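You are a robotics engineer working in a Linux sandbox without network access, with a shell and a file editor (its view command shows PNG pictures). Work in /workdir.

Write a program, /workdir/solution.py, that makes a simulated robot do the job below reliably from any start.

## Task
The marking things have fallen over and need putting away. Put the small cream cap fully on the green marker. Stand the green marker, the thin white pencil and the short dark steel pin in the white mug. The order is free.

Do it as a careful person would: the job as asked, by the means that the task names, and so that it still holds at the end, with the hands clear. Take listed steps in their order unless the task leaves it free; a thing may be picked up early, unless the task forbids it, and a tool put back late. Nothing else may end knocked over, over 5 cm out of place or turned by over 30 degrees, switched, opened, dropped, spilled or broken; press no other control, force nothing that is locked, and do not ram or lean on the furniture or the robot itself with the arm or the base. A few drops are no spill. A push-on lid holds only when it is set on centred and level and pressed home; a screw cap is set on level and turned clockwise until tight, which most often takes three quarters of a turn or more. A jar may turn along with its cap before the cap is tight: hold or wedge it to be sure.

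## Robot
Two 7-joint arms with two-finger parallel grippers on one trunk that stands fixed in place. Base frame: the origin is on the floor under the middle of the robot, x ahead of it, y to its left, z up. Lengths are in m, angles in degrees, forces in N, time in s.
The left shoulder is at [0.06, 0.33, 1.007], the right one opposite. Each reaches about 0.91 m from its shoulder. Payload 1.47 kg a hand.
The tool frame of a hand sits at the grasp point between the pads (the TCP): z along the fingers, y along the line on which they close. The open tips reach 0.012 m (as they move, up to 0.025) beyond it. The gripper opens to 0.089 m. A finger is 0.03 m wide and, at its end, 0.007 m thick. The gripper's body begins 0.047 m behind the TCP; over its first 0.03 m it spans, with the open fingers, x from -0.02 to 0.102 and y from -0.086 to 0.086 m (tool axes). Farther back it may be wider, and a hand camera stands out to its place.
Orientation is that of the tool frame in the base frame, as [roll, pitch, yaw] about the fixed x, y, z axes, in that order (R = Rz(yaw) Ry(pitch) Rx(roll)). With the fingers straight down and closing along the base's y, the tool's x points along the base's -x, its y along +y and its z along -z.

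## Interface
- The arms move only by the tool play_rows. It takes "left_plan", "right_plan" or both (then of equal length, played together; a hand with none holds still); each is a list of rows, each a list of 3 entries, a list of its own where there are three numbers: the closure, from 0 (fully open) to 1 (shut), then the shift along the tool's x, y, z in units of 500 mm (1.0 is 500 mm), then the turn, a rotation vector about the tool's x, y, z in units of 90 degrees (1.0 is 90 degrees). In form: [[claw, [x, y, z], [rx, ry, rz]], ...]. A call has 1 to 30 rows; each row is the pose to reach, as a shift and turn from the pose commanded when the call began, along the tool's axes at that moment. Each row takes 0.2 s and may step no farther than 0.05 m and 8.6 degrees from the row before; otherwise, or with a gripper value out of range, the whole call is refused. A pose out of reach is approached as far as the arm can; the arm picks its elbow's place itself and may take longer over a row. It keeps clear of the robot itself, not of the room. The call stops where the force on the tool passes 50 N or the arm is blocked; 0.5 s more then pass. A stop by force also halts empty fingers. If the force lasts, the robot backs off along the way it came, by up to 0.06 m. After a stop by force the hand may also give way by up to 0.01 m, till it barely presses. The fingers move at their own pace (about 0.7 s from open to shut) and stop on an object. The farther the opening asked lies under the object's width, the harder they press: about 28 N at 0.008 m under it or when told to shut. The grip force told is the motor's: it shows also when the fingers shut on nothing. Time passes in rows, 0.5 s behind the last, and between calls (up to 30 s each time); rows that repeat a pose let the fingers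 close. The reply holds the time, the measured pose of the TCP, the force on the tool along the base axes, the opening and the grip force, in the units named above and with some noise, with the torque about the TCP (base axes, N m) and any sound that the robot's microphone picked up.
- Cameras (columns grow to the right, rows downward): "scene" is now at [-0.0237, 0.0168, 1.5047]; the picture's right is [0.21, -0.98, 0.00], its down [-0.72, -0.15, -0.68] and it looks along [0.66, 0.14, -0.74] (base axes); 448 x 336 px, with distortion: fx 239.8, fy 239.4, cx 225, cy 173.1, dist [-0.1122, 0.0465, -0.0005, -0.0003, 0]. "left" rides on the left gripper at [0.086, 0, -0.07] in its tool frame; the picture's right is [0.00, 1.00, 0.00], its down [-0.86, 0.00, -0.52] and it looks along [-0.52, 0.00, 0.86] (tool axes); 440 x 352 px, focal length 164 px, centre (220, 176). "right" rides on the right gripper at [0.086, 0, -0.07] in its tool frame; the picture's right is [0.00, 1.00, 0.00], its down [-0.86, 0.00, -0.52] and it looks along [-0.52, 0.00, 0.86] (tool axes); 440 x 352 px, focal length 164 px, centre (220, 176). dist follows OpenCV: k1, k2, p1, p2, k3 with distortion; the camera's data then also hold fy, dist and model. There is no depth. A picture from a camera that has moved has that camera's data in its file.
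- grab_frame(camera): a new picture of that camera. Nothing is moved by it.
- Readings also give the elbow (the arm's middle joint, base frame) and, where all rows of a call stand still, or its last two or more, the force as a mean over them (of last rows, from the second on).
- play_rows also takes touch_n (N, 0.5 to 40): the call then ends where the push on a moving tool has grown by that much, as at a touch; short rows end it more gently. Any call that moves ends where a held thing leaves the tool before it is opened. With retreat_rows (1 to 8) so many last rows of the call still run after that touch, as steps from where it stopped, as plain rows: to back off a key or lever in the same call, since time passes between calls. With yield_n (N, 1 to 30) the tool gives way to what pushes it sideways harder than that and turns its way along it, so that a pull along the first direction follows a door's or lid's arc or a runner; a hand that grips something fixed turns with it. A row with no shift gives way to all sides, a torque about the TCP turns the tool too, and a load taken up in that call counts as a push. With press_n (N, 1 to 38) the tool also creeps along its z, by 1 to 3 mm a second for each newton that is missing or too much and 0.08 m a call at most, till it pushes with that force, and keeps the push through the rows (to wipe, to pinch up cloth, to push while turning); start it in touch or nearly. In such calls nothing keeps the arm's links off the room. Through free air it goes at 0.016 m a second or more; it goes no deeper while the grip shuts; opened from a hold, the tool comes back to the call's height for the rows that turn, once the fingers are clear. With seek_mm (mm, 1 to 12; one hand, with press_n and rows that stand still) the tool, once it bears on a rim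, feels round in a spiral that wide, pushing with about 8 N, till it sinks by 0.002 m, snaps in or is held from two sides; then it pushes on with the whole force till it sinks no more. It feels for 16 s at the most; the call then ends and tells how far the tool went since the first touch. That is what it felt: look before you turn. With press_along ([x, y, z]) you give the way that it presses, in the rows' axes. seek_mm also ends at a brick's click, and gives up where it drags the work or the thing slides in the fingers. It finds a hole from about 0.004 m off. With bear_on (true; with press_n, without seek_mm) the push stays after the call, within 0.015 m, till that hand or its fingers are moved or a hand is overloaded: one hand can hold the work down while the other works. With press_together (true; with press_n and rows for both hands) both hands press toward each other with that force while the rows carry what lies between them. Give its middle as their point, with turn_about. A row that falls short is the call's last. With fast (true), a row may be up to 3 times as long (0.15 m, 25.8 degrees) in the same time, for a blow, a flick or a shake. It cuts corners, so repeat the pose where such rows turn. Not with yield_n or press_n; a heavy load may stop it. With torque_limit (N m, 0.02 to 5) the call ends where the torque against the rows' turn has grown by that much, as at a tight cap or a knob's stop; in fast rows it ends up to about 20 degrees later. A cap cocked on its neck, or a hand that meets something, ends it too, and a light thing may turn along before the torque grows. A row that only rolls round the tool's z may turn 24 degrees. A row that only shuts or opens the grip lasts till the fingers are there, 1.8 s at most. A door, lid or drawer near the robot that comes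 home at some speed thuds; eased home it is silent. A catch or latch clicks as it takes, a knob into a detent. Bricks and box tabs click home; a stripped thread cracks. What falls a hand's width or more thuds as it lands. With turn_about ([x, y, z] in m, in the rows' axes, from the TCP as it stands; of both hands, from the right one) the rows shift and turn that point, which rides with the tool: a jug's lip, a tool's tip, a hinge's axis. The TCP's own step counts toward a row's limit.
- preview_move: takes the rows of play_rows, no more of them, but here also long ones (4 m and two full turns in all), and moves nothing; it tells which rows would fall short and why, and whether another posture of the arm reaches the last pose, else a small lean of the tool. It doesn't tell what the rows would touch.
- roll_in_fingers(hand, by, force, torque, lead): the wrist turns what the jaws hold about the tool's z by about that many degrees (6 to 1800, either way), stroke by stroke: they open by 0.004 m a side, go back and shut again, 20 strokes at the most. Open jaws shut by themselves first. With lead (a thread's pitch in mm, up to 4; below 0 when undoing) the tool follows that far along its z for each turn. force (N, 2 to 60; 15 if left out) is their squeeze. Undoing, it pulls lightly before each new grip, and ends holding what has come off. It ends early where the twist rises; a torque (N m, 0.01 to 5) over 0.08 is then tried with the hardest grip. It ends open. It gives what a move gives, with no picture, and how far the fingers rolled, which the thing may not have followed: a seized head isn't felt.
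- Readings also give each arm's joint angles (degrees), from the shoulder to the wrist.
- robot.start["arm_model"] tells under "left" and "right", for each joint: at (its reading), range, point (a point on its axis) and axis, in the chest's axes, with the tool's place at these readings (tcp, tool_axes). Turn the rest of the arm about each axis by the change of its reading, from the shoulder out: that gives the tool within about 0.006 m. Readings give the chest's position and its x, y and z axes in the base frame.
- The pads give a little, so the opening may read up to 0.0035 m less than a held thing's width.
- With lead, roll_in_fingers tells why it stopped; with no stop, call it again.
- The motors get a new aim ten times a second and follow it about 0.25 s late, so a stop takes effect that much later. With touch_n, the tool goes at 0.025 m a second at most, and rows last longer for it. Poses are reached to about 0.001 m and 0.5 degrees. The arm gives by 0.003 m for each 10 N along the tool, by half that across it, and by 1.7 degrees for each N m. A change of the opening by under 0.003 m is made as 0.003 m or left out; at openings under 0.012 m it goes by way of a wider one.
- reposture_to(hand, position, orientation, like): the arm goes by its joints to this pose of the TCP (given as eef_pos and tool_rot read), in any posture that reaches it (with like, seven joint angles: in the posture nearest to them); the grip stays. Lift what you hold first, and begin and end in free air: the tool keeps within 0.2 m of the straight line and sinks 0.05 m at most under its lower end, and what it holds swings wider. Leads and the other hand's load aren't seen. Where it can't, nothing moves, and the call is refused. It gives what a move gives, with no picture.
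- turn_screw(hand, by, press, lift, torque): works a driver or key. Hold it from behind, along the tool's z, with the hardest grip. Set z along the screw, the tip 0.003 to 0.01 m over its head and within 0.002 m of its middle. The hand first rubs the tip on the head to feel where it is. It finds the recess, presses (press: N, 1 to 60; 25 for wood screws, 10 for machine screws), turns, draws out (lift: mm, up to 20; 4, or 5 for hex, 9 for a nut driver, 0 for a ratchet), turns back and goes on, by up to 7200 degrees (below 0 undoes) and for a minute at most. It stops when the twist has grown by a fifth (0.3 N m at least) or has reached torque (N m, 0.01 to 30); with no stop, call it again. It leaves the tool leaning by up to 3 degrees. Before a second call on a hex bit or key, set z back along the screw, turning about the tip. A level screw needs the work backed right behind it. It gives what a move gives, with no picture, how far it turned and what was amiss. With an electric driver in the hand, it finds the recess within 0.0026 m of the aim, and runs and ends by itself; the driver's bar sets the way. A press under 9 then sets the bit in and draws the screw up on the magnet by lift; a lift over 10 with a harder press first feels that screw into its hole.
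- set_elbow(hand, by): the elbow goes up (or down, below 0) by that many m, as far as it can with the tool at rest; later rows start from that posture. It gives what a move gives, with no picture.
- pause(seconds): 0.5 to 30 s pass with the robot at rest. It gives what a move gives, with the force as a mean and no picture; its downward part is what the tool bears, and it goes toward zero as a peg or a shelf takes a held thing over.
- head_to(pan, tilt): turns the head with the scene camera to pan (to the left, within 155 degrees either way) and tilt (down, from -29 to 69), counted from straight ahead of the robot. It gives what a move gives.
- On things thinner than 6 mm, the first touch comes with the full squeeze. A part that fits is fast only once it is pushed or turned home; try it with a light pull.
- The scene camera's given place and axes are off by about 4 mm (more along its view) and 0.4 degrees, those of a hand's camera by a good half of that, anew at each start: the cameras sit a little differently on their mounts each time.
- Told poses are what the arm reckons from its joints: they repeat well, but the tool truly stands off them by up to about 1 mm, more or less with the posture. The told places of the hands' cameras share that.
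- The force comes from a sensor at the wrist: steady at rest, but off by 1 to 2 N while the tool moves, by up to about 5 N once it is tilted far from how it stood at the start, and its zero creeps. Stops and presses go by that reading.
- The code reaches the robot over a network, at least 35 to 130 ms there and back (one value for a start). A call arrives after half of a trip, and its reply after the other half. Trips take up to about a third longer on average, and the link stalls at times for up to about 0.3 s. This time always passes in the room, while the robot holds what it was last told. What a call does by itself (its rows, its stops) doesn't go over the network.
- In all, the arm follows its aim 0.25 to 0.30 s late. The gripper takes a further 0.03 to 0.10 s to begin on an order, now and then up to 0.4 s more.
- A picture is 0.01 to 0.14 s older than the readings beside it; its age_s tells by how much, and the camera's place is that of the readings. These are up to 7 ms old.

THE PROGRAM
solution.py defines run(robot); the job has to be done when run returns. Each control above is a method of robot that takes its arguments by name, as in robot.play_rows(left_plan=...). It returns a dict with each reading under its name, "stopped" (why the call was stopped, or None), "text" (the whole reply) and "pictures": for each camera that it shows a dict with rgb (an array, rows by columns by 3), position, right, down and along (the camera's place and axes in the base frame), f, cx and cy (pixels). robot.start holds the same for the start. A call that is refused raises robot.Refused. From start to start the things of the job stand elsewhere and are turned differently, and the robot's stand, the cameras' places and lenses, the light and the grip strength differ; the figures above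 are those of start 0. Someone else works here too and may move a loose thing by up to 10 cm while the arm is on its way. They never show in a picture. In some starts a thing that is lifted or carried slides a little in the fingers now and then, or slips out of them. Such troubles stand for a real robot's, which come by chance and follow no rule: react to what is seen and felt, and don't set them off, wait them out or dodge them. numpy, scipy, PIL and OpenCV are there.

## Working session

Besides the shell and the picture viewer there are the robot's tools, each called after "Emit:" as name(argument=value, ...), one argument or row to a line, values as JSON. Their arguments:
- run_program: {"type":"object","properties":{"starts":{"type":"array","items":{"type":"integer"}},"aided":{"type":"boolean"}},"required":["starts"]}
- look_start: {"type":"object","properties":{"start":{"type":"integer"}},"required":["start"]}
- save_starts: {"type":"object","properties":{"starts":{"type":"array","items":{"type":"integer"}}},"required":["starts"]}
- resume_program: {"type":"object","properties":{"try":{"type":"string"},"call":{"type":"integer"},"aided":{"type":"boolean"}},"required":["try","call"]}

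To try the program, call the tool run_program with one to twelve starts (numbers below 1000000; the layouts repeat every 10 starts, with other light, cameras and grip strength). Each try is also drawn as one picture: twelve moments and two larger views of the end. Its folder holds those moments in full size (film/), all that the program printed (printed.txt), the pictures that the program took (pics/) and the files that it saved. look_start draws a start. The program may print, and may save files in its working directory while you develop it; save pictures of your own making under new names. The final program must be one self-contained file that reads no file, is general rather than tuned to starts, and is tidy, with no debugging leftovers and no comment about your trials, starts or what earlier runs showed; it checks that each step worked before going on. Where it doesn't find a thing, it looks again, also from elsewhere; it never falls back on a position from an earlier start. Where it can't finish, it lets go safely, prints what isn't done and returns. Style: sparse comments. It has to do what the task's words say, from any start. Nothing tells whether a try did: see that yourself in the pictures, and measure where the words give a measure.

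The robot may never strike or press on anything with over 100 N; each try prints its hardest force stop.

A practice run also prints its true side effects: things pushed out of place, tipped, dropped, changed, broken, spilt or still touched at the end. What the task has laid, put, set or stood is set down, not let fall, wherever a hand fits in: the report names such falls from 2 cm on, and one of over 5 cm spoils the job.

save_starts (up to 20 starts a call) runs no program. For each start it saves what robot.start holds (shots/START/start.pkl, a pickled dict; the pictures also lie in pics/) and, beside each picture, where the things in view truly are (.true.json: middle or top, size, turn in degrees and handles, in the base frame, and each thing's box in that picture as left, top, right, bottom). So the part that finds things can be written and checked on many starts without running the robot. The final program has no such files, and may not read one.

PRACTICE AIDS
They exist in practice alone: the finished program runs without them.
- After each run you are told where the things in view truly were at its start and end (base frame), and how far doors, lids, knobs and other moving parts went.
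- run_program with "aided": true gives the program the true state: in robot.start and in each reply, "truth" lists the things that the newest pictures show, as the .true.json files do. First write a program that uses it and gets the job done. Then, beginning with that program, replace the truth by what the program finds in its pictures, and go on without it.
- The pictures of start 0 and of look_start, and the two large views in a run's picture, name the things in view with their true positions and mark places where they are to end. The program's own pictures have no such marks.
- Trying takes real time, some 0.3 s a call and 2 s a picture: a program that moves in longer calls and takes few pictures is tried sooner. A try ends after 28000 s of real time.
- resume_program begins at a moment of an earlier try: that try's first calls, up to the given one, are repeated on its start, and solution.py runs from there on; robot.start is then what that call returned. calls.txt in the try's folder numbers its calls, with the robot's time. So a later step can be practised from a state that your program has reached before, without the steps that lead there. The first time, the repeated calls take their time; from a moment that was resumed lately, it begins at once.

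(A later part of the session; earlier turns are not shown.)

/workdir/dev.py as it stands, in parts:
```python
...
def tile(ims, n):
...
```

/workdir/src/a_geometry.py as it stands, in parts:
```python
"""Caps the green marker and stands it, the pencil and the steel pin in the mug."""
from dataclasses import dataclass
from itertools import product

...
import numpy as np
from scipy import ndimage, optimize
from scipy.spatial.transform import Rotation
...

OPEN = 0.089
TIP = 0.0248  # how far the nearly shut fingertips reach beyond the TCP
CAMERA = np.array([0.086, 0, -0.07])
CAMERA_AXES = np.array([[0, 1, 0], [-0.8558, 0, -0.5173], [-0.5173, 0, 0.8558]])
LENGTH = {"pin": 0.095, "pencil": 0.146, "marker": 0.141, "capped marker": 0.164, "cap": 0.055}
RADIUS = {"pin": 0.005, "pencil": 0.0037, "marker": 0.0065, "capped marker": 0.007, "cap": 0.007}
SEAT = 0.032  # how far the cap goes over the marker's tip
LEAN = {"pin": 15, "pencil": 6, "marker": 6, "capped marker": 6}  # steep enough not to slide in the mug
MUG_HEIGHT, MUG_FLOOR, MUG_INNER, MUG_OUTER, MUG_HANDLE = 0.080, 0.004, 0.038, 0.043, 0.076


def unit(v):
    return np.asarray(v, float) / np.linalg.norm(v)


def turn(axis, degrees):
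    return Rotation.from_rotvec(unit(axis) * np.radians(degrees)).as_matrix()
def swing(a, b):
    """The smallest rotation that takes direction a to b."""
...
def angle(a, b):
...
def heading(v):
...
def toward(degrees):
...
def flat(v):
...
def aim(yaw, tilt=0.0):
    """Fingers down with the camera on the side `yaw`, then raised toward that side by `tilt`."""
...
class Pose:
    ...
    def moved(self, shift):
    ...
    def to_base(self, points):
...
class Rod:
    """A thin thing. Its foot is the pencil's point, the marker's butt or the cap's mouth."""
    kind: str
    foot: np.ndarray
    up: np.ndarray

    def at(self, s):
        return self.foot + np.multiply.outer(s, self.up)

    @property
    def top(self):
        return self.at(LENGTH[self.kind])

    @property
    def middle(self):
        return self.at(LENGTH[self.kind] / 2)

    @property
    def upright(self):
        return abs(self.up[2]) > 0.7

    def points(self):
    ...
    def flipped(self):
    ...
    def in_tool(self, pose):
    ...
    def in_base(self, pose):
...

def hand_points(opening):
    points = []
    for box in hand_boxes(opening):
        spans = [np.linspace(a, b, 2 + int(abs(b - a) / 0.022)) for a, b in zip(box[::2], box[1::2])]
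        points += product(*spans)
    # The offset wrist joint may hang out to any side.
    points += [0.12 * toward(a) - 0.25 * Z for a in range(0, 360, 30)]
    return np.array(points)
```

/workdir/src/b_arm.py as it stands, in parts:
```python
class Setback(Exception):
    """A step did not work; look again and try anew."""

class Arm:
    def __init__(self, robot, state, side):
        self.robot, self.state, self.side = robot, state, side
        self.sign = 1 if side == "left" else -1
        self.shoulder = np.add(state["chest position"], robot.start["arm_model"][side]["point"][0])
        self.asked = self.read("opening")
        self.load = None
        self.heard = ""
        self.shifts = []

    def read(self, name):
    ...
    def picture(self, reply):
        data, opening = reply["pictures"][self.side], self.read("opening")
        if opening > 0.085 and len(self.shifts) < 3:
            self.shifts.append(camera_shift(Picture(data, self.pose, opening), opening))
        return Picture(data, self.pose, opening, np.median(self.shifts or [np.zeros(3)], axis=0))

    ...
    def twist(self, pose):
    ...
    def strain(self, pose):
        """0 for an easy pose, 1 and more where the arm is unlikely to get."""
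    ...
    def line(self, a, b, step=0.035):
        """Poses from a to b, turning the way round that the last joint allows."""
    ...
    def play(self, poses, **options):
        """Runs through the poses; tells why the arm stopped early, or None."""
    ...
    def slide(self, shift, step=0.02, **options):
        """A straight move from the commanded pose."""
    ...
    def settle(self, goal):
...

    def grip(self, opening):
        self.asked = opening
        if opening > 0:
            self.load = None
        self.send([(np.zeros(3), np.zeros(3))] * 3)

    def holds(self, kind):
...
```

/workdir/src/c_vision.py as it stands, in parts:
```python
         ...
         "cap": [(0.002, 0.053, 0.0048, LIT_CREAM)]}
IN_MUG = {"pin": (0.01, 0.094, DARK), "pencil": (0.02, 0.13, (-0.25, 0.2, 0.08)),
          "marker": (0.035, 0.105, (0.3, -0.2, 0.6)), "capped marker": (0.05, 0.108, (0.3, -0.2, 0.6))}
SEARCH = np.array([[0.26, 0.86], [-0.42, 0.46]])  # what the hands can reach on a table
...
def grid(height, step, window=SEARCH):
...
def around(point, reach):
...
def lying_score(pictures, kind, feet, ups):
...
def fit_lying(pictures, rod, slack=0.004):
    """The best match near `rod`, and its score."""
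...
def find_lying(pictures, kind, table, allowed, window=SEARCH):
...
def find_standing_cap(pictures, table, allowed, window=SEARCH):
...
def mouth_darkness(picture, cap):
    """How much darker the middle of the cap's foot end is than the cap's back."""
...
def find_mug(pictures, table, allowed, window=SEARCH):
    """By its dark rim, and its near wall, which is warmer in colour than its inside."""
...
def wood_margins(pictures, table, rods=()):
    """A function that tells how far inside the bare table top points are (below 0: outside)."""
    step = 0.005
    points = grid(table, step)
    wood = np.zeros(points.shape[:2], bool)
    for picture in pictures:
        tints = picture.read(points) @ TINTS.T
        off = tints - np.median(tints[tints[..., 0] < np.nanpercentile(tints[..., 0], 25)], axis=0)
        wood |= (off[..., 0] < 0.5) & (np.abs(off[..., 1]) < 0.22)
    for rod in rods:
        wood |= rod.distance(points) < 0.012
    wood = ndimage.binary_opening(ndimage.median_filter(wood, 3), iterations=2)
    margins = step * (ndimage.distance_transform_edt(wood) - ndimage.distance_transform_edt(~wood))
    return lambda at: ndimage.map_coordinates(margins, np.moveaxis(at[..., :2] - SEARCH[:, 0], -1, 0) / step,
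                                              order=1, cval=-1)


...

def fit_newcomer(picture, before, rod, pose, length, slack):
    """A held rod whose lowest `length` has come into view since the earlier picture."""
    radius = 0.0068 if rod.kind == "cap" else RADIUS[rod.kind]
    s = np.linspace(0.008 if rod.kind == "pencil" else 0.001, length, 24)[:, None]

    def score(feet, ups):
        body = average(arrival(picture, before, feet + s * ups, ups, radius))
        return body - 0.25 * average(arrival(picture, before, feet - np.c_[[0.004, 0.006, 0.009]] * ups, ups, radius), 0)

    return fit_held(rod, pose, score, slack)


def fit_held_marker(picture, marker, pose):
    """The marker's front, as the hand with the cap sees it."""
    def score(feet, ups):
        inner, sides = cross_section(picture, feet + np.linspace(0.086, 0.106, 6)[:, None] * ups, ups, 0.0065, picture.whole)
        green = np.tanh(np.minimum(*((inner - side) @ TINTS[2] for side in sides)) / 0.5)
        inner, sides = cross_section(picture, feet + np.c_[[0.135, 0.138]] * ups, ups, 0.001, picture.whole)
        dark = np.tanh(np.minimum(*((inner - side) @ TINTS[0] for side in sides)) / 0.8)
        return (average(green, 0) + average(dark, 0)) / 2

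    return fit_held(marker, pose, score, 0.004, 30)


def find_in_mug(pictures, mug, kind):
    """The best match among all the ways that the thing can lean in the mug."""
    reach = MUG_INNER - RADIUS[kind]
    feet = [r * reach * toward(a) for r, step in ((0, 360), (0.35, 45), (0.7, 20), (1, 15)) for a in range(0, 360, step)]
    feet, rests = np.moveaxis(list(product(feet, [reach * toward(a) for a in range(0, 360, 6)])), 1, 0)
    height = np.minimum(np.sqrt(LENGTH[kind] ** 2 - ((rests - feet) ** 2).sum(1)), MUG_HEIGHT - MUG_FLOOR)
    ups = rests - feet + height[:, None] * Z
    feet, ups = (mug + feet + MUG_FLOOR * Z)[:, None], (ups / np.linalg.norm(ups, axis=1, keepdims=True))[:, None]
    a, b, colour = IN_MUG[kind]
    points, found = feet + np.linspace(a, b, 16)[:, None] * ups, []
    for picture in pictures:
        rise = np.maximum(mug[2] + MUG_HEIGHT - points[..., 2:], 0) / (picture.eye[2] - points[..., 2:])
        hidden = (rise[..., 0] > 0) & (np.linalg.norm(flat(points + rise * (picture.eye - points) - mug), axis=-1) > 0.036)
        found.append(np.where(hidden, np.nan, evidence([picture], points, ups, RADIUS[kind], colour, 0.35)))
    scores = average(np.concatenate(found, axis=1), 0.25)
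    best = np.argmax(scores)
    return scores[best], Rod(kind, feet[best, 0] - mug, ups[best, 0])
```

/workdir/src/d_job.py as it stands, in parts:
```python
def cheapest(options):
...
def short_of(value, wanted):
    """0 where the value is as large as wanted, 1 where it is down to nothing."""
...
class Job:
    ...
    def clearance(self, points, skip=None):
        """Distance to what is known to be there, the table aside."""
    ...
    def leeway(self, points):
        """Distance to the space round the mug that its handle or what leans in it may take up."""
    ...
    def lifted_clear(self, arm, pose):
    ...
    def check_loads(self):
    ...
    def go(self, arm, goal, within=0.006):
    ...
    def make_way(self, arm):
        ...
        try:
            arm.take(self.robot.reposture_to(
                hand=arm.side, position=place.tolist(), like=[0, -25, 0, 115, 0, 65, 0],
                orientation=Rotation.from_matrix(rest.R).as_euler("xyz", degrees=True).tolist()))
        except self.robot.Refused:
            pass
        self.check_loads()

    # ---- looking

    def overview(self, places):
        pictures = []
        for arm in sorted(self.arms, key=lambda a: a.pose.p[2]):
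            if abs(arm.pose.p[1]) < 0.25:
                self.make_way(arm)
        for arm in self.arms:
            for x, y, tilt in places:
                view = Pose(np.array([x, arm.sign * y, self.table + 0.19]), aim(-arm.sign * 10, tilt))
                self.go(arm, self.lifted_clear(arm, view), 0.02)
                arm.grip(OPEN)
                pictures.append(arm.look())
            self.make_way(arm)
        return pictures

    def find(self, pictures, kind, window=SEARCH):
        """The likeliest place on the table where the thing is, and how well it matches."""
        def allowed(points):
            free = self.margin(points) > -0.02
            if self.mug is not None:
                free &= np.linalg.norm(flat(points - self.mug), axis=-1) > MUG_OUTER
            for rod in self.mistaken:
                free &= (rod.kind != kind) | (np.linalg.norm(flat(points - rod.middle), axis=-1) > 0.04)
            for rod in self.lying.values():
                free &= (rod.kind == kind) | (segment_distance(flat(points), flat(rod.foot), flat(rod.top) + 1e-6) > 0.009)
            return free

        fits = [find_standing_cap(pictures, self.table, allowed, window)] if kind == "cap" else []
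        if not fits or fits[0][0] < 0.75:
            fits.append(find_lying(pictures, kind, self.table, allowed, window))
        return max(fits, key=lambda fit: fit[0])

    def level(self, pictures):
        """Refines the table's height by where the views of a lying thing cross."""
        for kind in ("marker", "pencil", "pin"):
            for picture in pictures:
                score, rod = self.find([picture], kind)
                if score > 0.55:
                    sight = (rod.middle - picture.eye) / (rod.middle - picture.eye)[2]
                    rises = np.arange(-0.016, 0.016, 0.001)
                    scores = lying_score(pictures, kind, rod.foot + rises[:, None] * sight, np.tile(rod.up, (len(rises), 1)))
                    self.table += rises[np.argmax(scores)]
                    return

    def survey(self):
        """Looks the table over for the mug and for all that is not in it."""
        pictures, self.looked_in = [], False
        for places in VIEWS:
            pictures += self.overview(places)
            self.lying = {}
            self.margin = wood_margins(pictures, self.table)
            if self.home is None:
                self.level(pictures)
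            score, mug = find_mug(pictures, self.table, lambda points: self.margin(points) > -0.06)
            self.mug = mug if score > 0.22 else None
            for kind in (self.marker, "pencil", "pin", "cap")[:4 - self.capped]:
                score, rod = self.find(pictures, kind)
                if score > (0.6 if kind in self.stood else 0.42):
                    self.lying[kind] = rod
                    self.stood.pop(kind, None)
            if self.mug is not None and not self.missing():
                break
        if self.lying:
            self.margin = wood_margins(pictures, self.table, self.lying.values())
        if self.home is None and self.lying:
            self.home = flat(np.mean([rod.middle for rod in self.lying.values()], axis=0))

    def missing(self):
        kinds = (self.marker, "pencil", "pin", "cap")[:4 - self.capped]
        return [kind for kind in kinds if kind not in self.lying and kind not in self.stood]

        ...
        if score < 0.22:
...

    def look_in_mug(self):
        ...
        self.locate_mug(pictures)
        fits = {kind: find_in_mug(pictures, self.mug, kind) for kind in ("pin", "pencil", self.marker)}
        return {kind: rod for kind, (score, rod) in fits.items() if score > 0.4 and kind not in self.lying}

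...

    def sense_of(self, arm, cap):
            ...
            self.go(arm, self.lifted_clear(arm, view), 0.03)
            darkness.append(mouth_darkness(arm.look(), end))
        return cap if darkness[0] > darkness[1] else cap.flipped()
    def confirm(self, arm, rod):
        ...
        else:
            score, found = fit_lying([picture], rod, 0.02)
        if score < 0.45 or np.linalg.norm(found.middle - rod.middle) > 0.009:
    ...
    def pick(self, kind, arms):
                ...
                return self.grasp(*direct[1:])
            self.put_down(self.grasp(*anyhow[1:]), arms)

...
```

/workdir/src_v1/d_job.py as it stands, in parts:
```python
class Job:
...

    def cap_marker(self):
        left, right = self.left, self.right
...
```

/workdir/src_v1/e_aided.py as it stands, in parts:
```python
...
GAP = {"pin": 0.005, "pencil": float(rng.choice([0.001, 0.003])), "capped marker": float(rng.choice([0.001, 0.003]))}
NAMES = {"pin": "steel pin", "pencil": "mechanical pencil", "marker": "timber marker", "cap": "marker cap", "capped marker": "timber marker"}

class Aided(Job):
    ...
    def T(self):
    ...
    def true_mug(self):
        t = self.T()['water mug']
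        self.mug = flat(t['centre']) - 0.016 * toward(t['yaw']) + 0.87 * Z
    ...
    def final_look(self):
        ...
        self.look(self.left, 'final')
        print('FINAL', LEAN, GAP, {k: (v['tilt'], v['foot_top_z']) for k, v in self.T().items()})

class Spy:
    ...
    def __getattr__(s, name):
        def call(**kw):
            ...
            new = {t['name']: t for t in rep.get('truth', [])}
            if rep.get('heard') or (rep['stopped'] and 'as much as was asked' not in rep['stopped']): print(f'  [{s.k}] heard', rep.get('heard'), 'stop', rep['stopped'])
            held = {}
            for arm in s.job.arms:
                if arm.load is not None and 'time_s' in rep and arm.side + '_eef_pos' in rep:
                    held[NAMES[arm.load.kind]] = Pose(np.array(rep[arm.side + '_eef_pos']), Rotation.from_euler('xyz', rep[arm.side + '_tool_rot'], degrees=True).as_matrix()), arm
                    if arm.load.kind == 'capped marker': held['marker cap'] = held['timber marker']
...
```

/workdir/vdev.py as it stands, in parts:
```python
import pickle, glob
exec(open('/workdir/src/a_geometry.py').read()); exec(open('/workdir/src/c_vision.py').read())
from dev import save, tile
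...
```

```bash
cd /workdir && python - <<'E'
s=open('src/d_job.py').read()
a=s.index('    # ---- looking')
head=s[:a]
head=head.replace('''    @property
    def marker(self):
        return "capped marker" if self.capped else "marker"

''','')
body='''    # ---- looking

    def view(self, arm, pose):
        self.go(arm, self.lifted_clear(arm, pose), 0.03)
        return arm.look()

    def overview(self, places):
        pictures = []
        for arm in sorted(self.arms, key=lambda a: -a.pose.p[2]):
            self.make_way(arm)
            arm.grip(OPEN)
        for arm in self.arms:
            for x, y, tilt in places:
                place = np.array([x, arm.sign * y, self.table + 0.19])
                pictures.append(self.view(arm, Pose(place, aim(-arm.sign * 10, tilt))))
            self.make_way(arm)
        return pictures

    def find(self, pictures, kind, window=SEARCH):
        """How well the likeliest place on the table matches the thing, and the thing at that place."""
        def allowed(points):
            free, points = self.margin(points) > -0.02, flat(points)
            if self.mug is not None:
                free &= np.linalg.norm(points - flat(self.mug), axis=-1) > MUG_OUTER
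            for rod in self.mistaken:
                free &= (rod.kind != kind) | (np.linalg.norm(points - flat(rod.middle), axis=-1) > 0.04)
            for rod in self.lying.values():
                free &= (rod.kind == kind) | (rod.distance(points + rod.foot[2] * Z) > 0.003)
            return free

        fits = [find_standing_cap(pictures, self.table, allowed, window)] if kind == "cap" else []
        if not fits or fits[0][0] < 0.7:
            fits.append(find_lying(pictures, kind, self.table, allowed, window))
        return max(fits, key=lambda fit: fit[0])

    def level(self, pictures):
        """Refines the table's height by where the views of a lying thing cross."""
        for kind, picture in product(("marker", "pencil", "pin"), pictures):
            score, rod = self.find([picture], kind)
            if score > 0.55:
                sight, rises = rod.middle - picture.eye, np.arange(-0.016, 0.016, 0.001)
                feet = rod.foot + rises[:, None] * sight / sight[2]
                self.table += rises[np.argmax(lying_score(pictures, kind, feet, np.tile(rod.up, (len(feet), 1))))]
                return

    def sought(self):
        kinds = ["capped marker", "pencil", "pin"] if self.capped else ["marker", "pencil", "pin", "cap"]
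        return [kind for kind in kinds if kind not in self.stood and kind not in self.lying]

    def survey(self):
        """Looks the table over for the mug and for all that is not in it, from more places if need be."""
        for count, places in enumerate(VIEWS):
            pictures = self.overview(places)
            if self.margin is None:
                self.margin = wood_margins(pictures, self.table)
                self.level(pictures)
            if count == 0:
                self.lying, first, mug = {}, pictures, None
            if mug is None:
                score, found = find_mug(pictures, self.table, lambda points: self.margin(points) > -0.06)
                if score > MUG_MATCH:
                    self.mug = mug = found
            for kind in self.sought():
                score, rod = self.find(pictures, kind)
                if score > 0.42:
                    self.lying[kind] = rod
            if mug is not None and set(self.sought()) & set(IN_MUG):
                self.stood.update(self.look_in_mug(self.sought()))
            if mug is not None and not self.sought():
                break
            self.mistaken = []
        if self.home is None and self.lying:
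            self.margin = wood_margins(first, self.table, self.lying.values())
            self.home = flat(np.mean([rod.middle for rod in self.lying.values()], axis=0))

    def locate_mug(self, pictures):
        score, mug = find_mug(pictures, self.table, lambda points: self.margin(points) > -0.06, around(self.mug, 0.025))
        if score < MUG_MATCH:
            raise Setback("the mug is not where it was")
        return mug

    def look_in_mug(self, kinds):
        """Those of the things that are seen standing in the mug."""
        arm = min(self.arms, key=lambda a: np.linalg.norm(a.shoulder - self.mug))
        self.make_way(self.other(arm))
        self.make_way(arm)
        arm.grip(OPEN)
        yaw = heading(self.mug - arm.shoulder)
        R = aim(yaw, 45)
        pictures = [self.view(arm, Pose(self.mug + 0.32 * Z - 0.11 * toward(yaw + side) - R @ CAMERA, R))
                    for side in (-60, 0, 60)]
        self.make_way(arm)
        self.mug = self.locate_mug(pictures)
        fits = {kind: find_in_mug(pictures, self.mug, kind) for kind in kinds if kind in IN_MUG}
        return {kind: rod for kind, (score, rod) in fits.items() if score > STOOD_MATCH}

    def inspect(self, arm, rod, yaw):
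        """Finds the thing anew from close by."""
        R = aim(yaw)
        offsets = [0.08 * R[:, 1], -0.08 * R[:, 1]] if rod.upright else [-0.05 * R[:, 0]]
        pictures = [self.view(arm, Pose(flat(rod.middle) + (self.table + 0.11) * Z + d, R)) for d in offsets]
        score, found = self.find(pictures, rod.kind, around(rod.middle, 0.13))
        if score < 0.55:
            self.mistaken.append(rod)
            raise Setback(f"the {rod.kind} is not where it seemed to be")
        self.lying[rod.kind] = found
        if np.linalg.norm(found.middle - rod.middle) > 0.03 or found.upright != rod.upright:
            raise Setback(f"the {rod.kind} has moved")
        if found.kind == "cap" and not found.upright:
            self.lying["cap"] = self.mouth_first(arm, found)
        return self.lying[rod.kind]

    def mouth_first(self, arm, cap):
        """Looks at both ends of the lying cap to tell which is the mouth."""
        ends = cap, cap.flipped()
        views = [[Pose(cap.middle + 0.18 * Z - 0.14 * end.up - R @ CAMERA, R) for end in ends]
                 for R in (aim(heading(cap.up) + a, 15) for a in (90, -90))]
        views = min(views, key=lambda pair: abs(arm.twist(pair[0])))
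        return ends[np.argmax([mouth_darkness(self.view(arm, pose), end) for pose, end in zip(views, ends)])]

    def confirm(self, arm, rod):
        """Makes sure that the thing is still under the fingers."""
        picture = arm.look()
        if rod.upright:
            score, found = find_standing_cap([picture], self.table, lambda p: p[..., 2] > 0, around(rod.foot, 0.012))
        else:
            score, found = fit_lying([picture], rod, 0.02)
        if score < 0.45 or np.linalg.norm(found.middle - rod.middle) > 0.009:
            raise Setback(f"the {rod.kind} has moved")
        return found

    # ---- picking up and putting down

    def hand_cost(self, arm, pose, kind):
        points, other = pose.to_base(hand_points(JAWS)), self.other(arm)
        return (max(arm.strain(pose), arm.strain(pose.moved(0.03 * Z))) + 0.3 * np.linalg.norm(pose.p - arm.shoulder)
                + 1.25 * short_of(self.clearance(points, kind).min(), 0.01)
                + 0.4 * min(short_of(self.leeway(points).min(), 0.01), 2)
                + (other.load is not None and short_of(other.distance(points).min(), 0.04)))

    def grasp_from_above(self, rod, s, way):
        return Pose(flat(rod.at(s)) + (self.table + TIP + 0.001) * Z, aim(heading(way)))

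    def grasps(self, rod):
        """The grasps that suit the thing's next step, with the camera over the end that is to go up."""
        arms = {"cap": [self.right], "marker": [self.left]}.get(rod.kind, self.arms)
        if rod.upright:
            for yaw, tilt in product(range(0, 360, 15), (0, 20)):
                R = aim(yaw, tilt)
                pose = Pose(flat(rod.foot) + (self.table + 0.035) * Z - 0.018 * R[:, 2], R)
                yield self.hand_cost(self.right, pose, "cap") + tilt / 50 + abs(yaw - 90) / 900, self.right, pose
            return
        for_mug = rod.kind in IN_MUG
        for one, s, arm in product([rod, rod.flipped()][:1 + for_mug], HOLDS[rod.kind], arms):
            pose = self.grasp_from_above(one, s, one.up)
            cost = self.hand_cost(arm, pose, rod.kind) + 3 * abs(s - HOLDS[rod.kind][0])
            if for_mug:
                cost += 0.4 * (one is not rod and rod.kind != "pin")
                cost += 3 * max(0, np.linalg.norm(flat(self.mug - arm.shoulder)) - 0.7)
            yield cost, arm, pose

    def any_grasps(self, rod):
        free = [arm for arm in self.arms if arm.load is None]
        for share, sense, arm in product(np.linspace(0.05, 0.95, 7), (1, -1), free):
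            pose = self.grasp_from_above(rod, share * LENGTH[rod.kind], sense * rod.up)
            yield self.hand_cost(arm, pose, rod.kind) + 0.4 * abs(share - 0.5), arm, pose

    def choose_grasp(self, rod):
        """The best grasp, and whether it only serves to lay the thing out better."""
        direct = cheapest(self.grasps(rod))
        if direct[0] < 1 or rod.upright:
            return *direct[1:], False
        shift = cheapest(self.any_grasps(rod))
        return (*shift[1:], True) if shift[0] + 0.3 < direct[0] else (*direct[1:], False)

    def pick(self, kind):
        for _ in range(3):
            arm, pose, _ = self.choose_grasp(self.lying[kind])
            self.clear_for(arm)
            rod = self.inspect(arm, self.lying[kind], heading(pose.R[:, 0]))
            arm, pose, interim = self.choose_grasp(rod)
            self.clear_for(arm)
            self.grasp(arm, kind, pose)
            if not interim:
                return arm
            self.put_down(arm)
        raise Setback(f"found no good grasp of the {kind}")

    def clear_for(self, arm):
        if self.other(arm).load is None:
            self.make_way(self.other(arm))

    def lower(self, arm, goal, doubt, deeper):
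        """Goes down till it touches, slowly from `doubt` above the goal; tells how far above that it was."""
        touched = arm.play(arm.line(arm.pose, goal.moved(doubt * Z), 0.005), touch_n=4)
        touched = touched or arm.slide(-(doubt + deeper) * Z, 0.001, touch_n=2.5)
        return arm.pose.p[2] - goal.p[2] if touched else None

    def feel_table(self, height):
        rise = (height - self.table) * Z
        self.table, self.table_felt = height, True
        self.mug = None if self.mug is None else self.mug + rise
        for rod in self.lying.values():
            rod.foot = rod.foot + rise

    def grasp(self, arm, kind, pose):
        rod = self.lying[kind]
        arm.grip(JAWS)
        hover = pose.moved((0.04 if rod.upright else 0.03) * Z)
        self.go(arm, hover)
        arm.settle(hover)
        self.confirm(arm, rod)
        if rod.upright:
            if arm.play(arm.line(arm.pose, pose, 0.005), touch_n=3):
                raise Setback("the fingers met something on their way to the cap")
        else:
            doubt = 0.003 if self.table_felt else 0.007
            above = self.lower(arm, pose, doubt, doubt + 0.003)
            if above is not None and above > doubt:
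                raise Setback(f"the fingers met something on their way to the {kind}")
            if above is not None:
                self.feel_table(arm.pose.p[2] - TIP)
            arm.slide((self.table + TIP + 0.0009 - arm.pose.p[2]) * Z)
            rod = self.confirm(arm, rod)
        arm.grip(0)
        if not arm.holds(kind):
            arm.grip(JAWS)
            raise Setback(f"the {kind} was not where the fingers closed")
        arm.load = rod.in_tool(arm.pose)
        arm.load.foot[1] = 0
        arm.load.up = unit(arm.load.up * [1, 0, 1])
        del self.lying[kind]
        arm.slide(0.03 * Z, 0.008)
        self.check_loads()

    def free_spots(self, count):
        spots = grid(self.table, 0.025).reshape(-1, 3)
        costs = (np.linalg.norm(flat(spots) - self.home, axis=1) + np.maximum(0.09 - self.margin(spots), 0) * 5
                 + np.maximum(0.05 - np.minimum(self.clearance(spots), self.leeway(spots)), 0) * 5)
        return spots[np.argsort(costs)[:count]]

    def put_down(self, arm):
        """Sets the held thing on a free place from which it is easy to take again."""
        load = arm.load

        def placing(spot, yaw):
            R, standing = aim(yaw), load.up[2] < -0.6
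            up = Z if standing else unit(flat(R @ load.up))
            R = swing(R @ load.up, up) @ R
            rod = Rod(load.kind, spot if standing else spot + RADIUS[load.kind] * Z - LENGTH[load.kind] / 2 * up, up)
            pose, points = Pose(rod.foot - R @ load.foot, R), rod.points()
            return (self.hand_cost(arm, pose, None) + 2 * np.linalg.norm(flat(spot) - self.home)
                    + 2 * short_of(self.clearance(points).min(), 0.04) + short_of(self.leeway(points).min(), 0.03)
                    + 2 * short_of(self.margin(points).min(), 0.06)), rod, pose

        spots = self.free_spots(30)
        options = [cheapest(placing(spot, yaw) for spot in spots) for yaw in range(0, 360, 30)]
        _, rod, pose = cheapest((cost + cheapest(self.grasps(rod))[0], rod, pose) for cost, rod, pose in options)
        self.go(arm, pose.moved(0.025 * Z))
        self.lower(arm, pose, 0.005, 0.006)
        self.check_loads()
        arm.grip(arm.read("opening") + 0.008)
        self.lying[rod.kind] = rod
        arm.slide(0.04 * Z, 0.008)

    # ---- capping

    def over(self, marker, left_pose, gap):
        """The right hand's pose with the cap in line over the marker's tip, the two hands closing crosswise."""
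        arm, load = self.right, self.right.load
        side = unit(np.cross(marker.up, left_pose.R[:, 1]))
        own = np.column_stack([load.up, Y, np.cross(load.up, Y)])
        turns = [np.column_stack([marker.up, y, np.cross(marker.up, y)]) @ own.T for y in (side, -side)]
        poses = [Pose(marker.top + gap * marker.up - R @ load.foot, R) for R in turns]
        return min(poses, key=lambda pose: arm.strain(pose) + abs(arm.twist(pose)) / 300)

    def stations(self):
        """Poses for the left hand in which it holds the marker out, low over the table."""
        left, right = self.arms
        for spot, yaw, tilt in product(self.free_spots(12), (-60, -30, -90), (65, 45)):
            R = aim(yaw, tilt)
            pose = Pose(spot + 0.025 * Z - R @ left.load.foot, R)
            met = self.over(left.load.in_base(pose), pose, -SEAT)
            points = np.vstack([pose.to_base(left.outline()), met.to_base(right.outline())])
            yield (left.strain(pose) + right.strain(met) + abs(yaw + 60) / 200 + abs(tilt - 65) / 100
                   + np.linalg.norm(flat(spot) - self.home) + short_of(self.leeway(points).min(), 0.03)
                   + short_of(min(self.clearance(points).min(), points[:, 2].min() - self.table), 0.015)), pose

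    def line_up(self, before):
        """Each hand's camera sees how far the other hand's thing is off to the side."""
        left, right = self.arms
        for _ in range(5):
            self.go(right, self.over(left.held, left.pose, GAP))
            right.settle(self.over(left.held, left.pose, GAP))
            cap, marker = right.held, left.held
            cap_score, cap_seen = fit_newcomer(left.look(), before, cap, right.pose, 0.022, 0.008)
            marker_score, marker_seen = fit_held_marker(right.look(), marker, left.pose)
            if cap_score > 0.35:
                right.load = cap_seen.in_tool(right.pose)
            if marker_score > 0.35:
                marker_seen.foot = marker_seen.at((marker.top - marker_seen.top) @ marker_seen.up)
                left.load = marker_seen.in_tool(left.pose)
            miss = right.held.foot - left.held.top
            if np.linalg.norm(np.cross(miss, marker.up)) < 0.0012 and angle(right.held.up, left.held.up) < 3:
                return

    def press_cap(self, offset):
        """Pushes the cap over the tip; tells whether it went home, and backs off if it did not."""
        left, right = self.arms
        marker = left.held
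        goal = self.over(marker, left.pose, 0.006)
        right.settle(goal.moved(goal.R[:, 1] * offset[0] + left.pose.R[:, 1] * offset[1]))
        start, zero = right.pose, right.read("wrist_force")

        def depth():
            return (left.held.top - right.held.foot) @ marker.up

        def push():
            return np.subtract(right.read("wrist_force"), zero) @ marker.up

        right.slide(-(0.006 + SEAT - 0.003) * marker.up, 0.003, touch_n=4)
        home = "snap" in right.heard
        if depth() > SEAT - 0.012 or push() < 2:
            for _ in range(14):
                if push() > (10 if home else 24) or depth() > SEAT + 0.012 or (push() > 5 and depth() < SEAT - 0.012):
                    break
                right.slide(-(0.0015 if home else 0.003) * marker.up)
                home = home or "snap" in right.heard
        home = home or (push() > 20 and abs(depth() - SEAT) < 0.003)
        if not home:
            right.play(right.line(right.pose, start, 0.008))
        for _ in range(12):
            if not home or push() < 2:
                break
            right.slide(np.clip(push() * 0.0004, 0.001, 0.004) * marker.up)
        self.check_loads()
        return home

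    def cap_marker(self):
        left, right = self.arms
        self.pick("marker")
        aside = max(0, self.lying["cap"].middle[1] + 0.3 - left.pose.p[1])
        self.go(left, self.lifted_clear(left, left.pose.moved(aside * Y)), 0.02)
        self.pick("cap")
        _, station = cheapest(self.stations())
        waiting = self.over(left.load.in_base(station), station, GAP).moved(-0.12 * Y)
        self.go(right, self.lifted_clear(right, waiting), 0.02)
        self.go(left, station)
        before = left.look()
        for offset in 0.0015 * np.array([(0, 0), (0, 0), (1, 0), (-1, 0), (0, 1), (0, -1)]):
            self.line_up(before)
            if self.press_cap(offset):
                break
        else:
            self.go(right, self.lifted_clear(right, waiting), 0.02)
            raise Setback("the cap does not go on")
        self.capped = True
        left.load.kind = "capped marker"
        right.grip(0.03)
        right.slide(-0.06 * right.pose.R[:, 2])
        self.make_way(right)
        self.put_down(left)

    # ---- standing things in the mug

    def holding(self, arm, rod, R):
        """The pose near the orientation R in which the arm holds its load as `rod` stands in the mug."""
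        R = swing(R @ arm.load.up, rod.up) @ R
        return Pose(self.mug + rod.foot - R @ arm.load.foot, R)

    def stances(self, arm, avoid):
        """Ways to set the held thing down in the mug so that it leans steeply against the rim."""
        kind, other = arm.load.kind, self.other(arm)
        gap = 0.005 if kind == "pin" else 0.002
        out = MUG_INNER - RADIUS[kind] - gap - (MUG_HEIGHT - MUG_FLOOR) * np.tan(np.radians(LEAN[kind]))
        outline, ahead = hand_points(2 * RADIUS[kind] + 0.008), heading(self.mug - arm.shoulder)
        for side in range(0, 360, 15):
            rod = Rod(kind, out * toward(side) + MUG_FLOOR * Z, turn(Z, side) @ turn(Y, LEAN[kind]) @ Z)
            apart = min([1] + [o.distance(rod.points()).min() for o in self.stood.values()])
            cost = 2 * short_of(apart, 0.025) + sum(angle(toward(side), flat(a.up)) < 40 for a in avoid)
            for swerve in range(-60, 61, 15):
                pose = self.holding(arm, rod, aim(ahead + swerve, 90))
                points = pose.to_base(outline)
                yield (cost + max(arm.strain(pose), arm.strain(pose.moved(RISE))) + abs(swerve) / 300
                       + short_of(self.clearance(points).min(), 0.008) + short_of(other.distance(points).min(), 0.03)
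                       + short_of(points[:, 2].min() - self.table, 0.03) + 0.5 * pose.R[2, 2]), rod, pose

    def lookouts(self, arm, work):
        """Poses from which this hand's camera sees the mug, and side on what the other hand holds over it."""
        other = self.other(arm)
        for yaw, distance in product(-arm.sign * np.arange(20, 121, 10), (0.23, 0.27, 0.32)):
            R = aim(yaw, 60)
            pose = Pose(self.mug + MUG_HEIGHT * Z + distance * (0.74 * Z - 0.67 * toward(yaw)) - R @ CAMERA, R)
            points = pose.to_base(hand_points(OPEN))
            gap = min(other.distance(points, at).min() for at in (work, work.moved(RISE), other.pose))
            yield (arm.strain(pose) + 2 * short_of(gap, 0.04) + short_of(self.leeway(points).min(), 0.01)
                   + 3 * distance - abs(toward(yaw) @ work.R[:, 1])), pose

    def stand(self, arm):
        kind, other, avoid = arm.load.kind, self.other(arm), []
        if arm.load.up[0] < 0:
            arm.load = arm.load.flipped()
        _, rod, pose = cheapest(self.stances(arm, avoid))
        self.go(arm, self.lifted_clear(arm, pose.moved(RISE - 0.085 * X)), 0.02)
        other.grip(OPEN)
        self.go(other, cheapest(self.lookouts(other, pose))[1], 0.03)
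        before = other.look()
        self.mug = self.locate_mug([before])
        for _ in range(6):
            pose = self.holding(arm, rod, pose.R)
            self.go(arm, pose.moved(RISE))
            picture, held = other.look(), arm.held
            if np.linalg.norm(self.locate_mug([picture]) - self.mug) > 0.006:
                raise Setback("the mug has moved")
            score, seen = fit_newcomer(picture, before, held, arm.pose, 0.07, 0.002)
            if score < 0.35:
                raise Setback(f"the {kind} is not seen in the hand")
            arm.load = seen.in_tool(arm.pose)
            if np.linalg.norm(seen.foot - held.foot) < 0.008:
                pose = self.holding(arm, rod, pose.R)
                arm.settle(pose.moved(RISE))
                above = self.lower(arm, pose, 0.008, 0.012)
                if not arm.holds(kind) or (above is not None and above < 0.012):
                    break
                avoid.append(rod)
                arm.play(arm.line(arm.pose, pose.moved(RISE), 0.015))
            _, rod, pose = cheapest(self.stances(arm, avoid))
        else:
            raise Setback(f"found no way down into the mug for the {kind}")
        arm.grip(2 * RADIUS[kind] + 0.009)
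        back = -arm.pose.R[:, 2]
        arm.slide(0.035 * unit(back + 0.4 * Z), 0.007)
        arm.slide(0.08 * unit(back + 0.6 * Z))
        picture = other.look()
        self.mug = self.locate_mug([picture])
        score, rod = find_in_mug([picture], self.mug, kind, rod)
        if score < STOOD_MATCH:
            raise Setback(f"the {kind} is not seen in the mug")
        self.stood[kind] = rod

    # ---- the whole job

    def free_hands(self):
        for arm in reversed(self.arms):
            if arm.pose.p[2] < self.table + 0.08:
                arm.slide(0.05 * Z)
        for arm in reversed(self.arms):
            if arm.load is not None:
                self.clear_for(arm)
                self.put_down(arm)

    def undone(self):
        return ["cap"] * (not self.capped) + [kind for kind in IN_MUG if kind not in self.stood]

    def do(self, step):
        needed = ["marker", "cap"] if step == "cap" else [step]
        for kind in needed:
            if kind not in self.lying:
                raise NotFound(f"the {kind} is not to be seen")
        if step == "cap":
            self.cap_marker()
        elif self.mug is None:
            raise NotFound("the mug is not to be seen")
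        else:
            self.stand(self.pick(step))

    def run(self):
        failures, known, checked = Counter(), False, False
        while True:
            steps = [step for step in self.undone() if self.capped or step != "capped marker"]
            steps += ["check"] * (bool(self.stood) and not checked)
            step = next((step for step in steps if failures[step] < PATIENCE), None)
            if step is None:
                break
            try:
                if not known:
                    self.free_hands()
                    self.survey()
                    known = True
                elif step == "check":
                    failures[step] += 3
                    seen = self.look_in_mug(self.stood)
                    checked = known = len(seen) == len(self.stood)
                    self.stood = seen
                else:
                    checked = False
                    self.do(step)
            except (Setback, self.robot.Refused) as why:
                print(f"{why}; looking again")
                failures[step] += 4 if isinstance(why, NotFound) else 1
                known = False
        self.finish()

    def finish(self):
        for _ in range(3):
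            try:
                self.free_hands()
                for arm in self.arms:
                    self.make_way(arm)
                break
            except (Setback, self.robot.Refused) as why:
                print(why)
        for step in self.undone():
            print("Not done:", "the cap is not on the marker" if step == "cap" else f"the {step} is not in the mug")
'''
open('src/d_job.py','w').write(head+body)

s=open('src/a_geometry.py').read()
s=s.replace('from dataclasses import dataclass\n','from collections import Counter\nfrom dataclasses import dataclass\nfrom functools import lru_cache\n')
s=s.replace('from scipy import ndimage, optimize','from scipy import ndimage')
s=s.replace('def hand_points(','@lru_cache(maxsize=64)\ndef hand_points(')
s=s.replace('OPEN = 0.089\n','OPEN, JAWS = 0.089, 0.036  # openings for looking and for grasping\n')
s=s.replace('LEAN = {"pin": 15, "pencil": 6, "marker": 6, "capped marker": 6}','LEAN = {"pin": 15, "pencil": 6, "capped marker": 6}')
s=s.replace('MUG_HEIGHT, MUG','HOLDS = {"pin": [0.091], "pencil": [0.12, 0.11], "capped marker": [0.13, 0.122], "marker": [0.068, 0.06], "cap": [0.04]}\nMUG_HEIGHT, MUG',1)
s=s.replace('0.043, 0.076\n','''0.043, 0.076
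GAP = 0.014  # between tip and cap while they are lined up
RISE = (MUG_HEIGHT + 0.025) * Z  # from the mug's floor to clear above its rim
# Where the hands look the table over from, as (x, y to their own side, tilt); later sets if something is missing.
VIEWS = [[(0.44, 0.19, 35), (0.44, 0.05, 35)], [(0.38, 0.12, 15), (0.56, 0.1, 35)], [(0.42, 0.3, 25), (0.58, 0.26, 35)]]
MUG_MATCH, STOOD_MATCH = 0.22, 0.4
PATIENCE = 8
''',1)
open('src/a_geometry.py','w').write(s)

s=open('src/c_vision.py').read()
s=s.replace('''"pencil": (0.02, 0.13, (-0.25, 0.2, 0.08)),
          "marker": (0.035, 0.105, (0.3, -0.2, 0.6)), "capped marker": (0.05, 0.108, (0.3, -0.2, 0.6))}''','''"pencil": (0.02, 0.13, (-0.25, 0.2, 0.08)),
          "capped marker": (0.056, 0.108, (0.3, -0.2, 0.6))}''')
s=s.replace('def find_in_mug(pictures, mug, kind):','def find_in_mug(pictures, mug, kind, expected=None):')
s=s.replace('''    best = np.argmax(scores)
    return scores[best], Rod(kind, feet''','''    off = 0 if expected is None else expected.distance(feet - mug + np.c_[[0, LENGTH[kind]]] * ups).sum(1)
    best = np.argmax(scores - 2 * off)
    return scores.max(), Rod(kind, feet''')
open('src/c_vision.py','w').write(s)

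s=open('src/b_arm.py').read()
s=s.replace('''class Arm:''','''class NotFound(Setback):
    pass


class Arm:''')
s=s.replace('''    def grip(self, opening):
        self.asked = opening
''','''    def grip(self, opening):
        if opening == self.asked:
            return
        self.asked = opening
''')
open('src/b_arm.py','w').write(s)
E
cat > src/z_main.py <<'E'


def run(robot):
    Job(robot).run()
E
cat > src/e_dev.py <<'E'

import pickle, sys, traceback, time
NAMES = {"pin": "steel pin", "pencil": "mechanical pencil", "marker": "timber marker", "cap": "marker cap", "capped marker": "timber marker"}
FAULT = globals().get('FAULT', None)
class Spy:
    def __init__(s, robot):
        s._r = robot; s.start = robot.start; s.Refused = robot.Refused; s.T = {t['name']: t for t in robot.start.get('truth', [])}; s.job = None; s.rel = {}; s.k = 0; s.log = open('log.txt', 'w')
    def say(s, *a):
        print(f'[{s.k}]', *a, file=s.log, flush=True)
    def __getattr__(s, name):
        def call(**kw):
            rep = getattr(s._r, name)(**kw); s.k += 1
            new = {t['name']: t for t in rep.get('truth', [])}
            if rep.get('heard') or (rep['stopped'] and 'as much as was asked' not in rep['stopped']): s.say('heard', rep.get('heard'), 'stop', (rep['stopped'] or '')[:110])
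            held = {}
            for arm in s.job.arms:
                if arm.load is not None and arm.side + '_eef_pos' in rep:
                    held[NAMES[arm.load.kind]] = Pose(np.array(rep[arm.side + '_eef_pos']), Rotation.from_euler('xyz', rep[arm.side + '_tool_rot'], degrees=True).as_matrix()), arm
            mine = {NAMES[a.load.kind] for a in s.job.arms if a.load} | ({'marker cap'} if s.job.capped else set())
            for n, t in new.items():
                if n in held:
                    pose, arm = held[n]
                    r = pose.R.T @ (np.array(t['centre']) - pose.p); key = (n, arm.side)
                    if key not in s.rel or np.linalg.norm(r - s.rel[key]) > 0.003:
                        m = arm.load.middle if arm.load.kind != 'capped marker' else None
                        s.say('in hand', n, arm.side, np.round(r * 1000, 1), 'model', None if m is None else np.round(m * 1000, 1), 'tilt', t['tilt'], 'exp', round(angle(pose.R @ arm.load.up, Z)), 'op', rep[arm.side + '_opening']); s.rel[key] = r
                elif n in s.T and np.linalg.norm(np.subtract(t['centre'], s.T[n]['centre'])) > 0.0025 and n not in mine:
                    s.say('MOVED', n, s.T[n]['centre'], '->', t['centre'], 'yaw', s.T[n]['yaw'], t['yaw'], 'tilt', s.T[n]['tilt'], t['tilt'], sys._getframe(3).f_code.co_name, sys._getframe(4).f_code.co_name)
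            s.T.update(new)
            return rep
        return call

def instrument(spy):
    G = globals(); count = [0]
    def verr(kind, rod):
        t = spy.T.get(NAMES[kind])
        if t is None or rod is None or rod.foot is None: return ''
        mid = rod.at(LENGTH['marker'] / 2) if kind == 'capped marker' else rod.middle
        return f"err {np.round((mid - t['centre']) * 1000, 1)} tilt {t['tilt']} hd {heading(rod.up):.0f}/{(t['yaw'] + 270) % 360 - 180:.0f}"
    def wrap(name, fmt):
        f = G[name]
        def g(*a, **k):
            r = f(*a, **k)
            if sys._getframe(1).f_code.co_name not in ('find_lying',): spy.say(name, sys._getframe(1).f_code.co_name, fmt(a, r))
            return r
        G[name] = g
    wrap('find_lying', lambda a, r: f'{a[1]} n={len(a[0])} {r[0]:.2f} {verr(a[1], r[1])}')
    wrap('fit_lying', lambda a, r: f'{a[1].kind} {r[0]:.2f} {verr(a[1].kind, r[1])}')
    wrap('find_standing_cap', lambda a, r: f'n={len(a[0])} {r[0]:.2f} {verr("cap", r[1])}')
    def mugerr(m):
        t = spy.T.get('water mug')
        return '' if t is None or m is None else np.round((m - (np.array(t['centre']) - 0.016 * toward(t['yaw'])))[:2] * 1000, 1)
    wrap('find_mug', lambda a, r: f'n={len(a[0])} {r[0]:.2f} {mugerr(r[1])} table {a[1]:.4f}')
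    wrap('find_in_mug', lambda a, r: f'{a[2]} n={len(a[0])} {r[0]:.2f} lean {angle(r[1].up, Z):.0f} true {spy.T.get(NAMES[a[2]], {}).get("tilt")}')
    wrap('mouth_darkness', lambda a, r: f'{r:.2f} hd {heading(a[1].up):.0f}')
    wrap('fit_newcomer', lambda a, r: f'{a[2].kind} {r[0]:.2f} dfoot {np.round(a[3].R.T @ (r[1].foot - a[2].foot) * 1000, 1)} dang {angle(r[1].up, a[2].up):.1f}')
    wrap('fit_held_marker', lambda a, r: f'{r[0]:.2f} dtop {np.round(a[2].R.T @ (r[1].top - a[1].top) * 1000, 1)} dang {angle(r[1].up, a[1].up):.1f}')
    look = Arm.look
    def look2(arm):
        P = look(arm); count[0] += 1
        names = [sys._getframe(k).f_code.co_name for k in range(1, 4)]
        tag = [n for n in names if n not in ('view', '<listcomp>')][0]
        job = spy.job
        pickle.dump(dict(rgb=np.round(np.exp(P.whole) - 10).astype(np.uint8), f=P.f, centre=P.centre, side=arm.side, truth=dict(spy.T), shift=np.median(arm.shifts, axis=0), k=spy.k, table=job.table, mug=job.mug,
                         rods={k: (r.foot, r.up) for k, r in job.lying.items()}, stood=list(job.stood), loads={a.side: (a.load.kind, a.load.foot, a.load.up) for a in job.arms if a.load},
                         state={k: v for k, v in job.state.items() if k not in ('pictures', 'truth', 'text', 'arm_model')}), open(f'p{count[0]:03d}_{tag}.pkl', 'wb'))
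        return P
    Arm.look = look2
    def trace(name, fmt=lambda a, r: ''):
        f = getattr(Job, name)
        def g(*a, **k):
            try: r = f(*a, **k)
            except Setback as e:
                if not getattr(e, 'told', 0): spy.say('SETBACK', name, e); e.told = 1
                raise
            spy.say('done', name, fmt(a, r)); return r
        setattr(Job, name, g)
    trace('choose_grasp', lambda a, r: f'{a[1].kind} {r[0].side} interim {r[2]} cost {cheapest(a[0].grasps(a[1]))[0]:.2f} yaw {heading(r[1].R[:, 0]):.0f}')
    trace('lower', lambda a, r: r if r is None else round(r * 1000, 1))
    trace('press_cap', lambda a, r: r)
    for n in ('survey', 'grasp', 'put_down', 'cap_marker', 'stand', 'unwind'): trace(n)

def run(robot):
    spy = Spy(robot); instrument(spy); t0 = time.process_time()
    job = Job(spy); spy.job = job
    try:
        if FAULT: FAULT(job, spy)
        job.run()
    except Exception:
        traceback.print_exc()
    spy.say('END', {k: (v['tilt'], v['foot_top_z']) for k, v in spy.T.items()}, 'cpu', round(time.process_time() - t0), 'time', job.state['time_s'])
E
cat > build.sh <<'E'
#!/bin/bash
cd /workdir
if [ "$1" = final ]; then cat src/a_geometry.py src/b_arm.py src/c_vision.py src/d_job.py src/z_main.py > solution.py
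else cat src/a_geometry.py src/b_arm.py src/c_vision.py src/d_job.py $1 src/e_dev.py > solution.py; fi
python -c "import ast;ast.parse(open('solution.py').read())" && wc -l solution.py
E
chmod +x build.sh; rm src/e_aided.py; ./build.sh; python -m pyflakes solution.py 2>&1 | head
```

```text
1335 solution.py
python3.13: No module named pyflakes
```

Emit:
run_program(
  starts=[20],
  aided=true,
)

```text
start 20: the program ran to its end; ended at 373 s after 213 calls; force stops 0; side effects: none; picture: runs/010_start20/film.png
truly, at the start (base frame, m): timber marker middle [0.521, 0.159, 0.876], turned -90.0 degrees; water mug middle [0.679, -0.086, 0.91], turned -147.0 degrees; mechanical pencil middle [0.493, 0.039, 0.874], turned -90.0 degrees; steel pin middle [0.498, -0.06, 0.875], turned -90.0 degrees; marker cap middle [0.53, -0.131, 0.897], turned -90.0 degrees
truly, at the end (base frame, m): timber marker middle [0.677, -0.052, 0.945], turned -8.0 degrees; water mug middle [0.68, -0.086, 0.91], turned -147.0 degrees; mechanical pencil middle [0.682, -0.087, 0.928], turned -94.0 degrees; steel pin middle [0.713, -0.089, 0.921], turned 72.0 degrees; pale end board middle [0.683, 0.385, 0.879], turned -128.0 degrees; marker cap middle [0.674, -0.045, 1.01], turned -23.0 degrees
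the pin has moved; looking again
```

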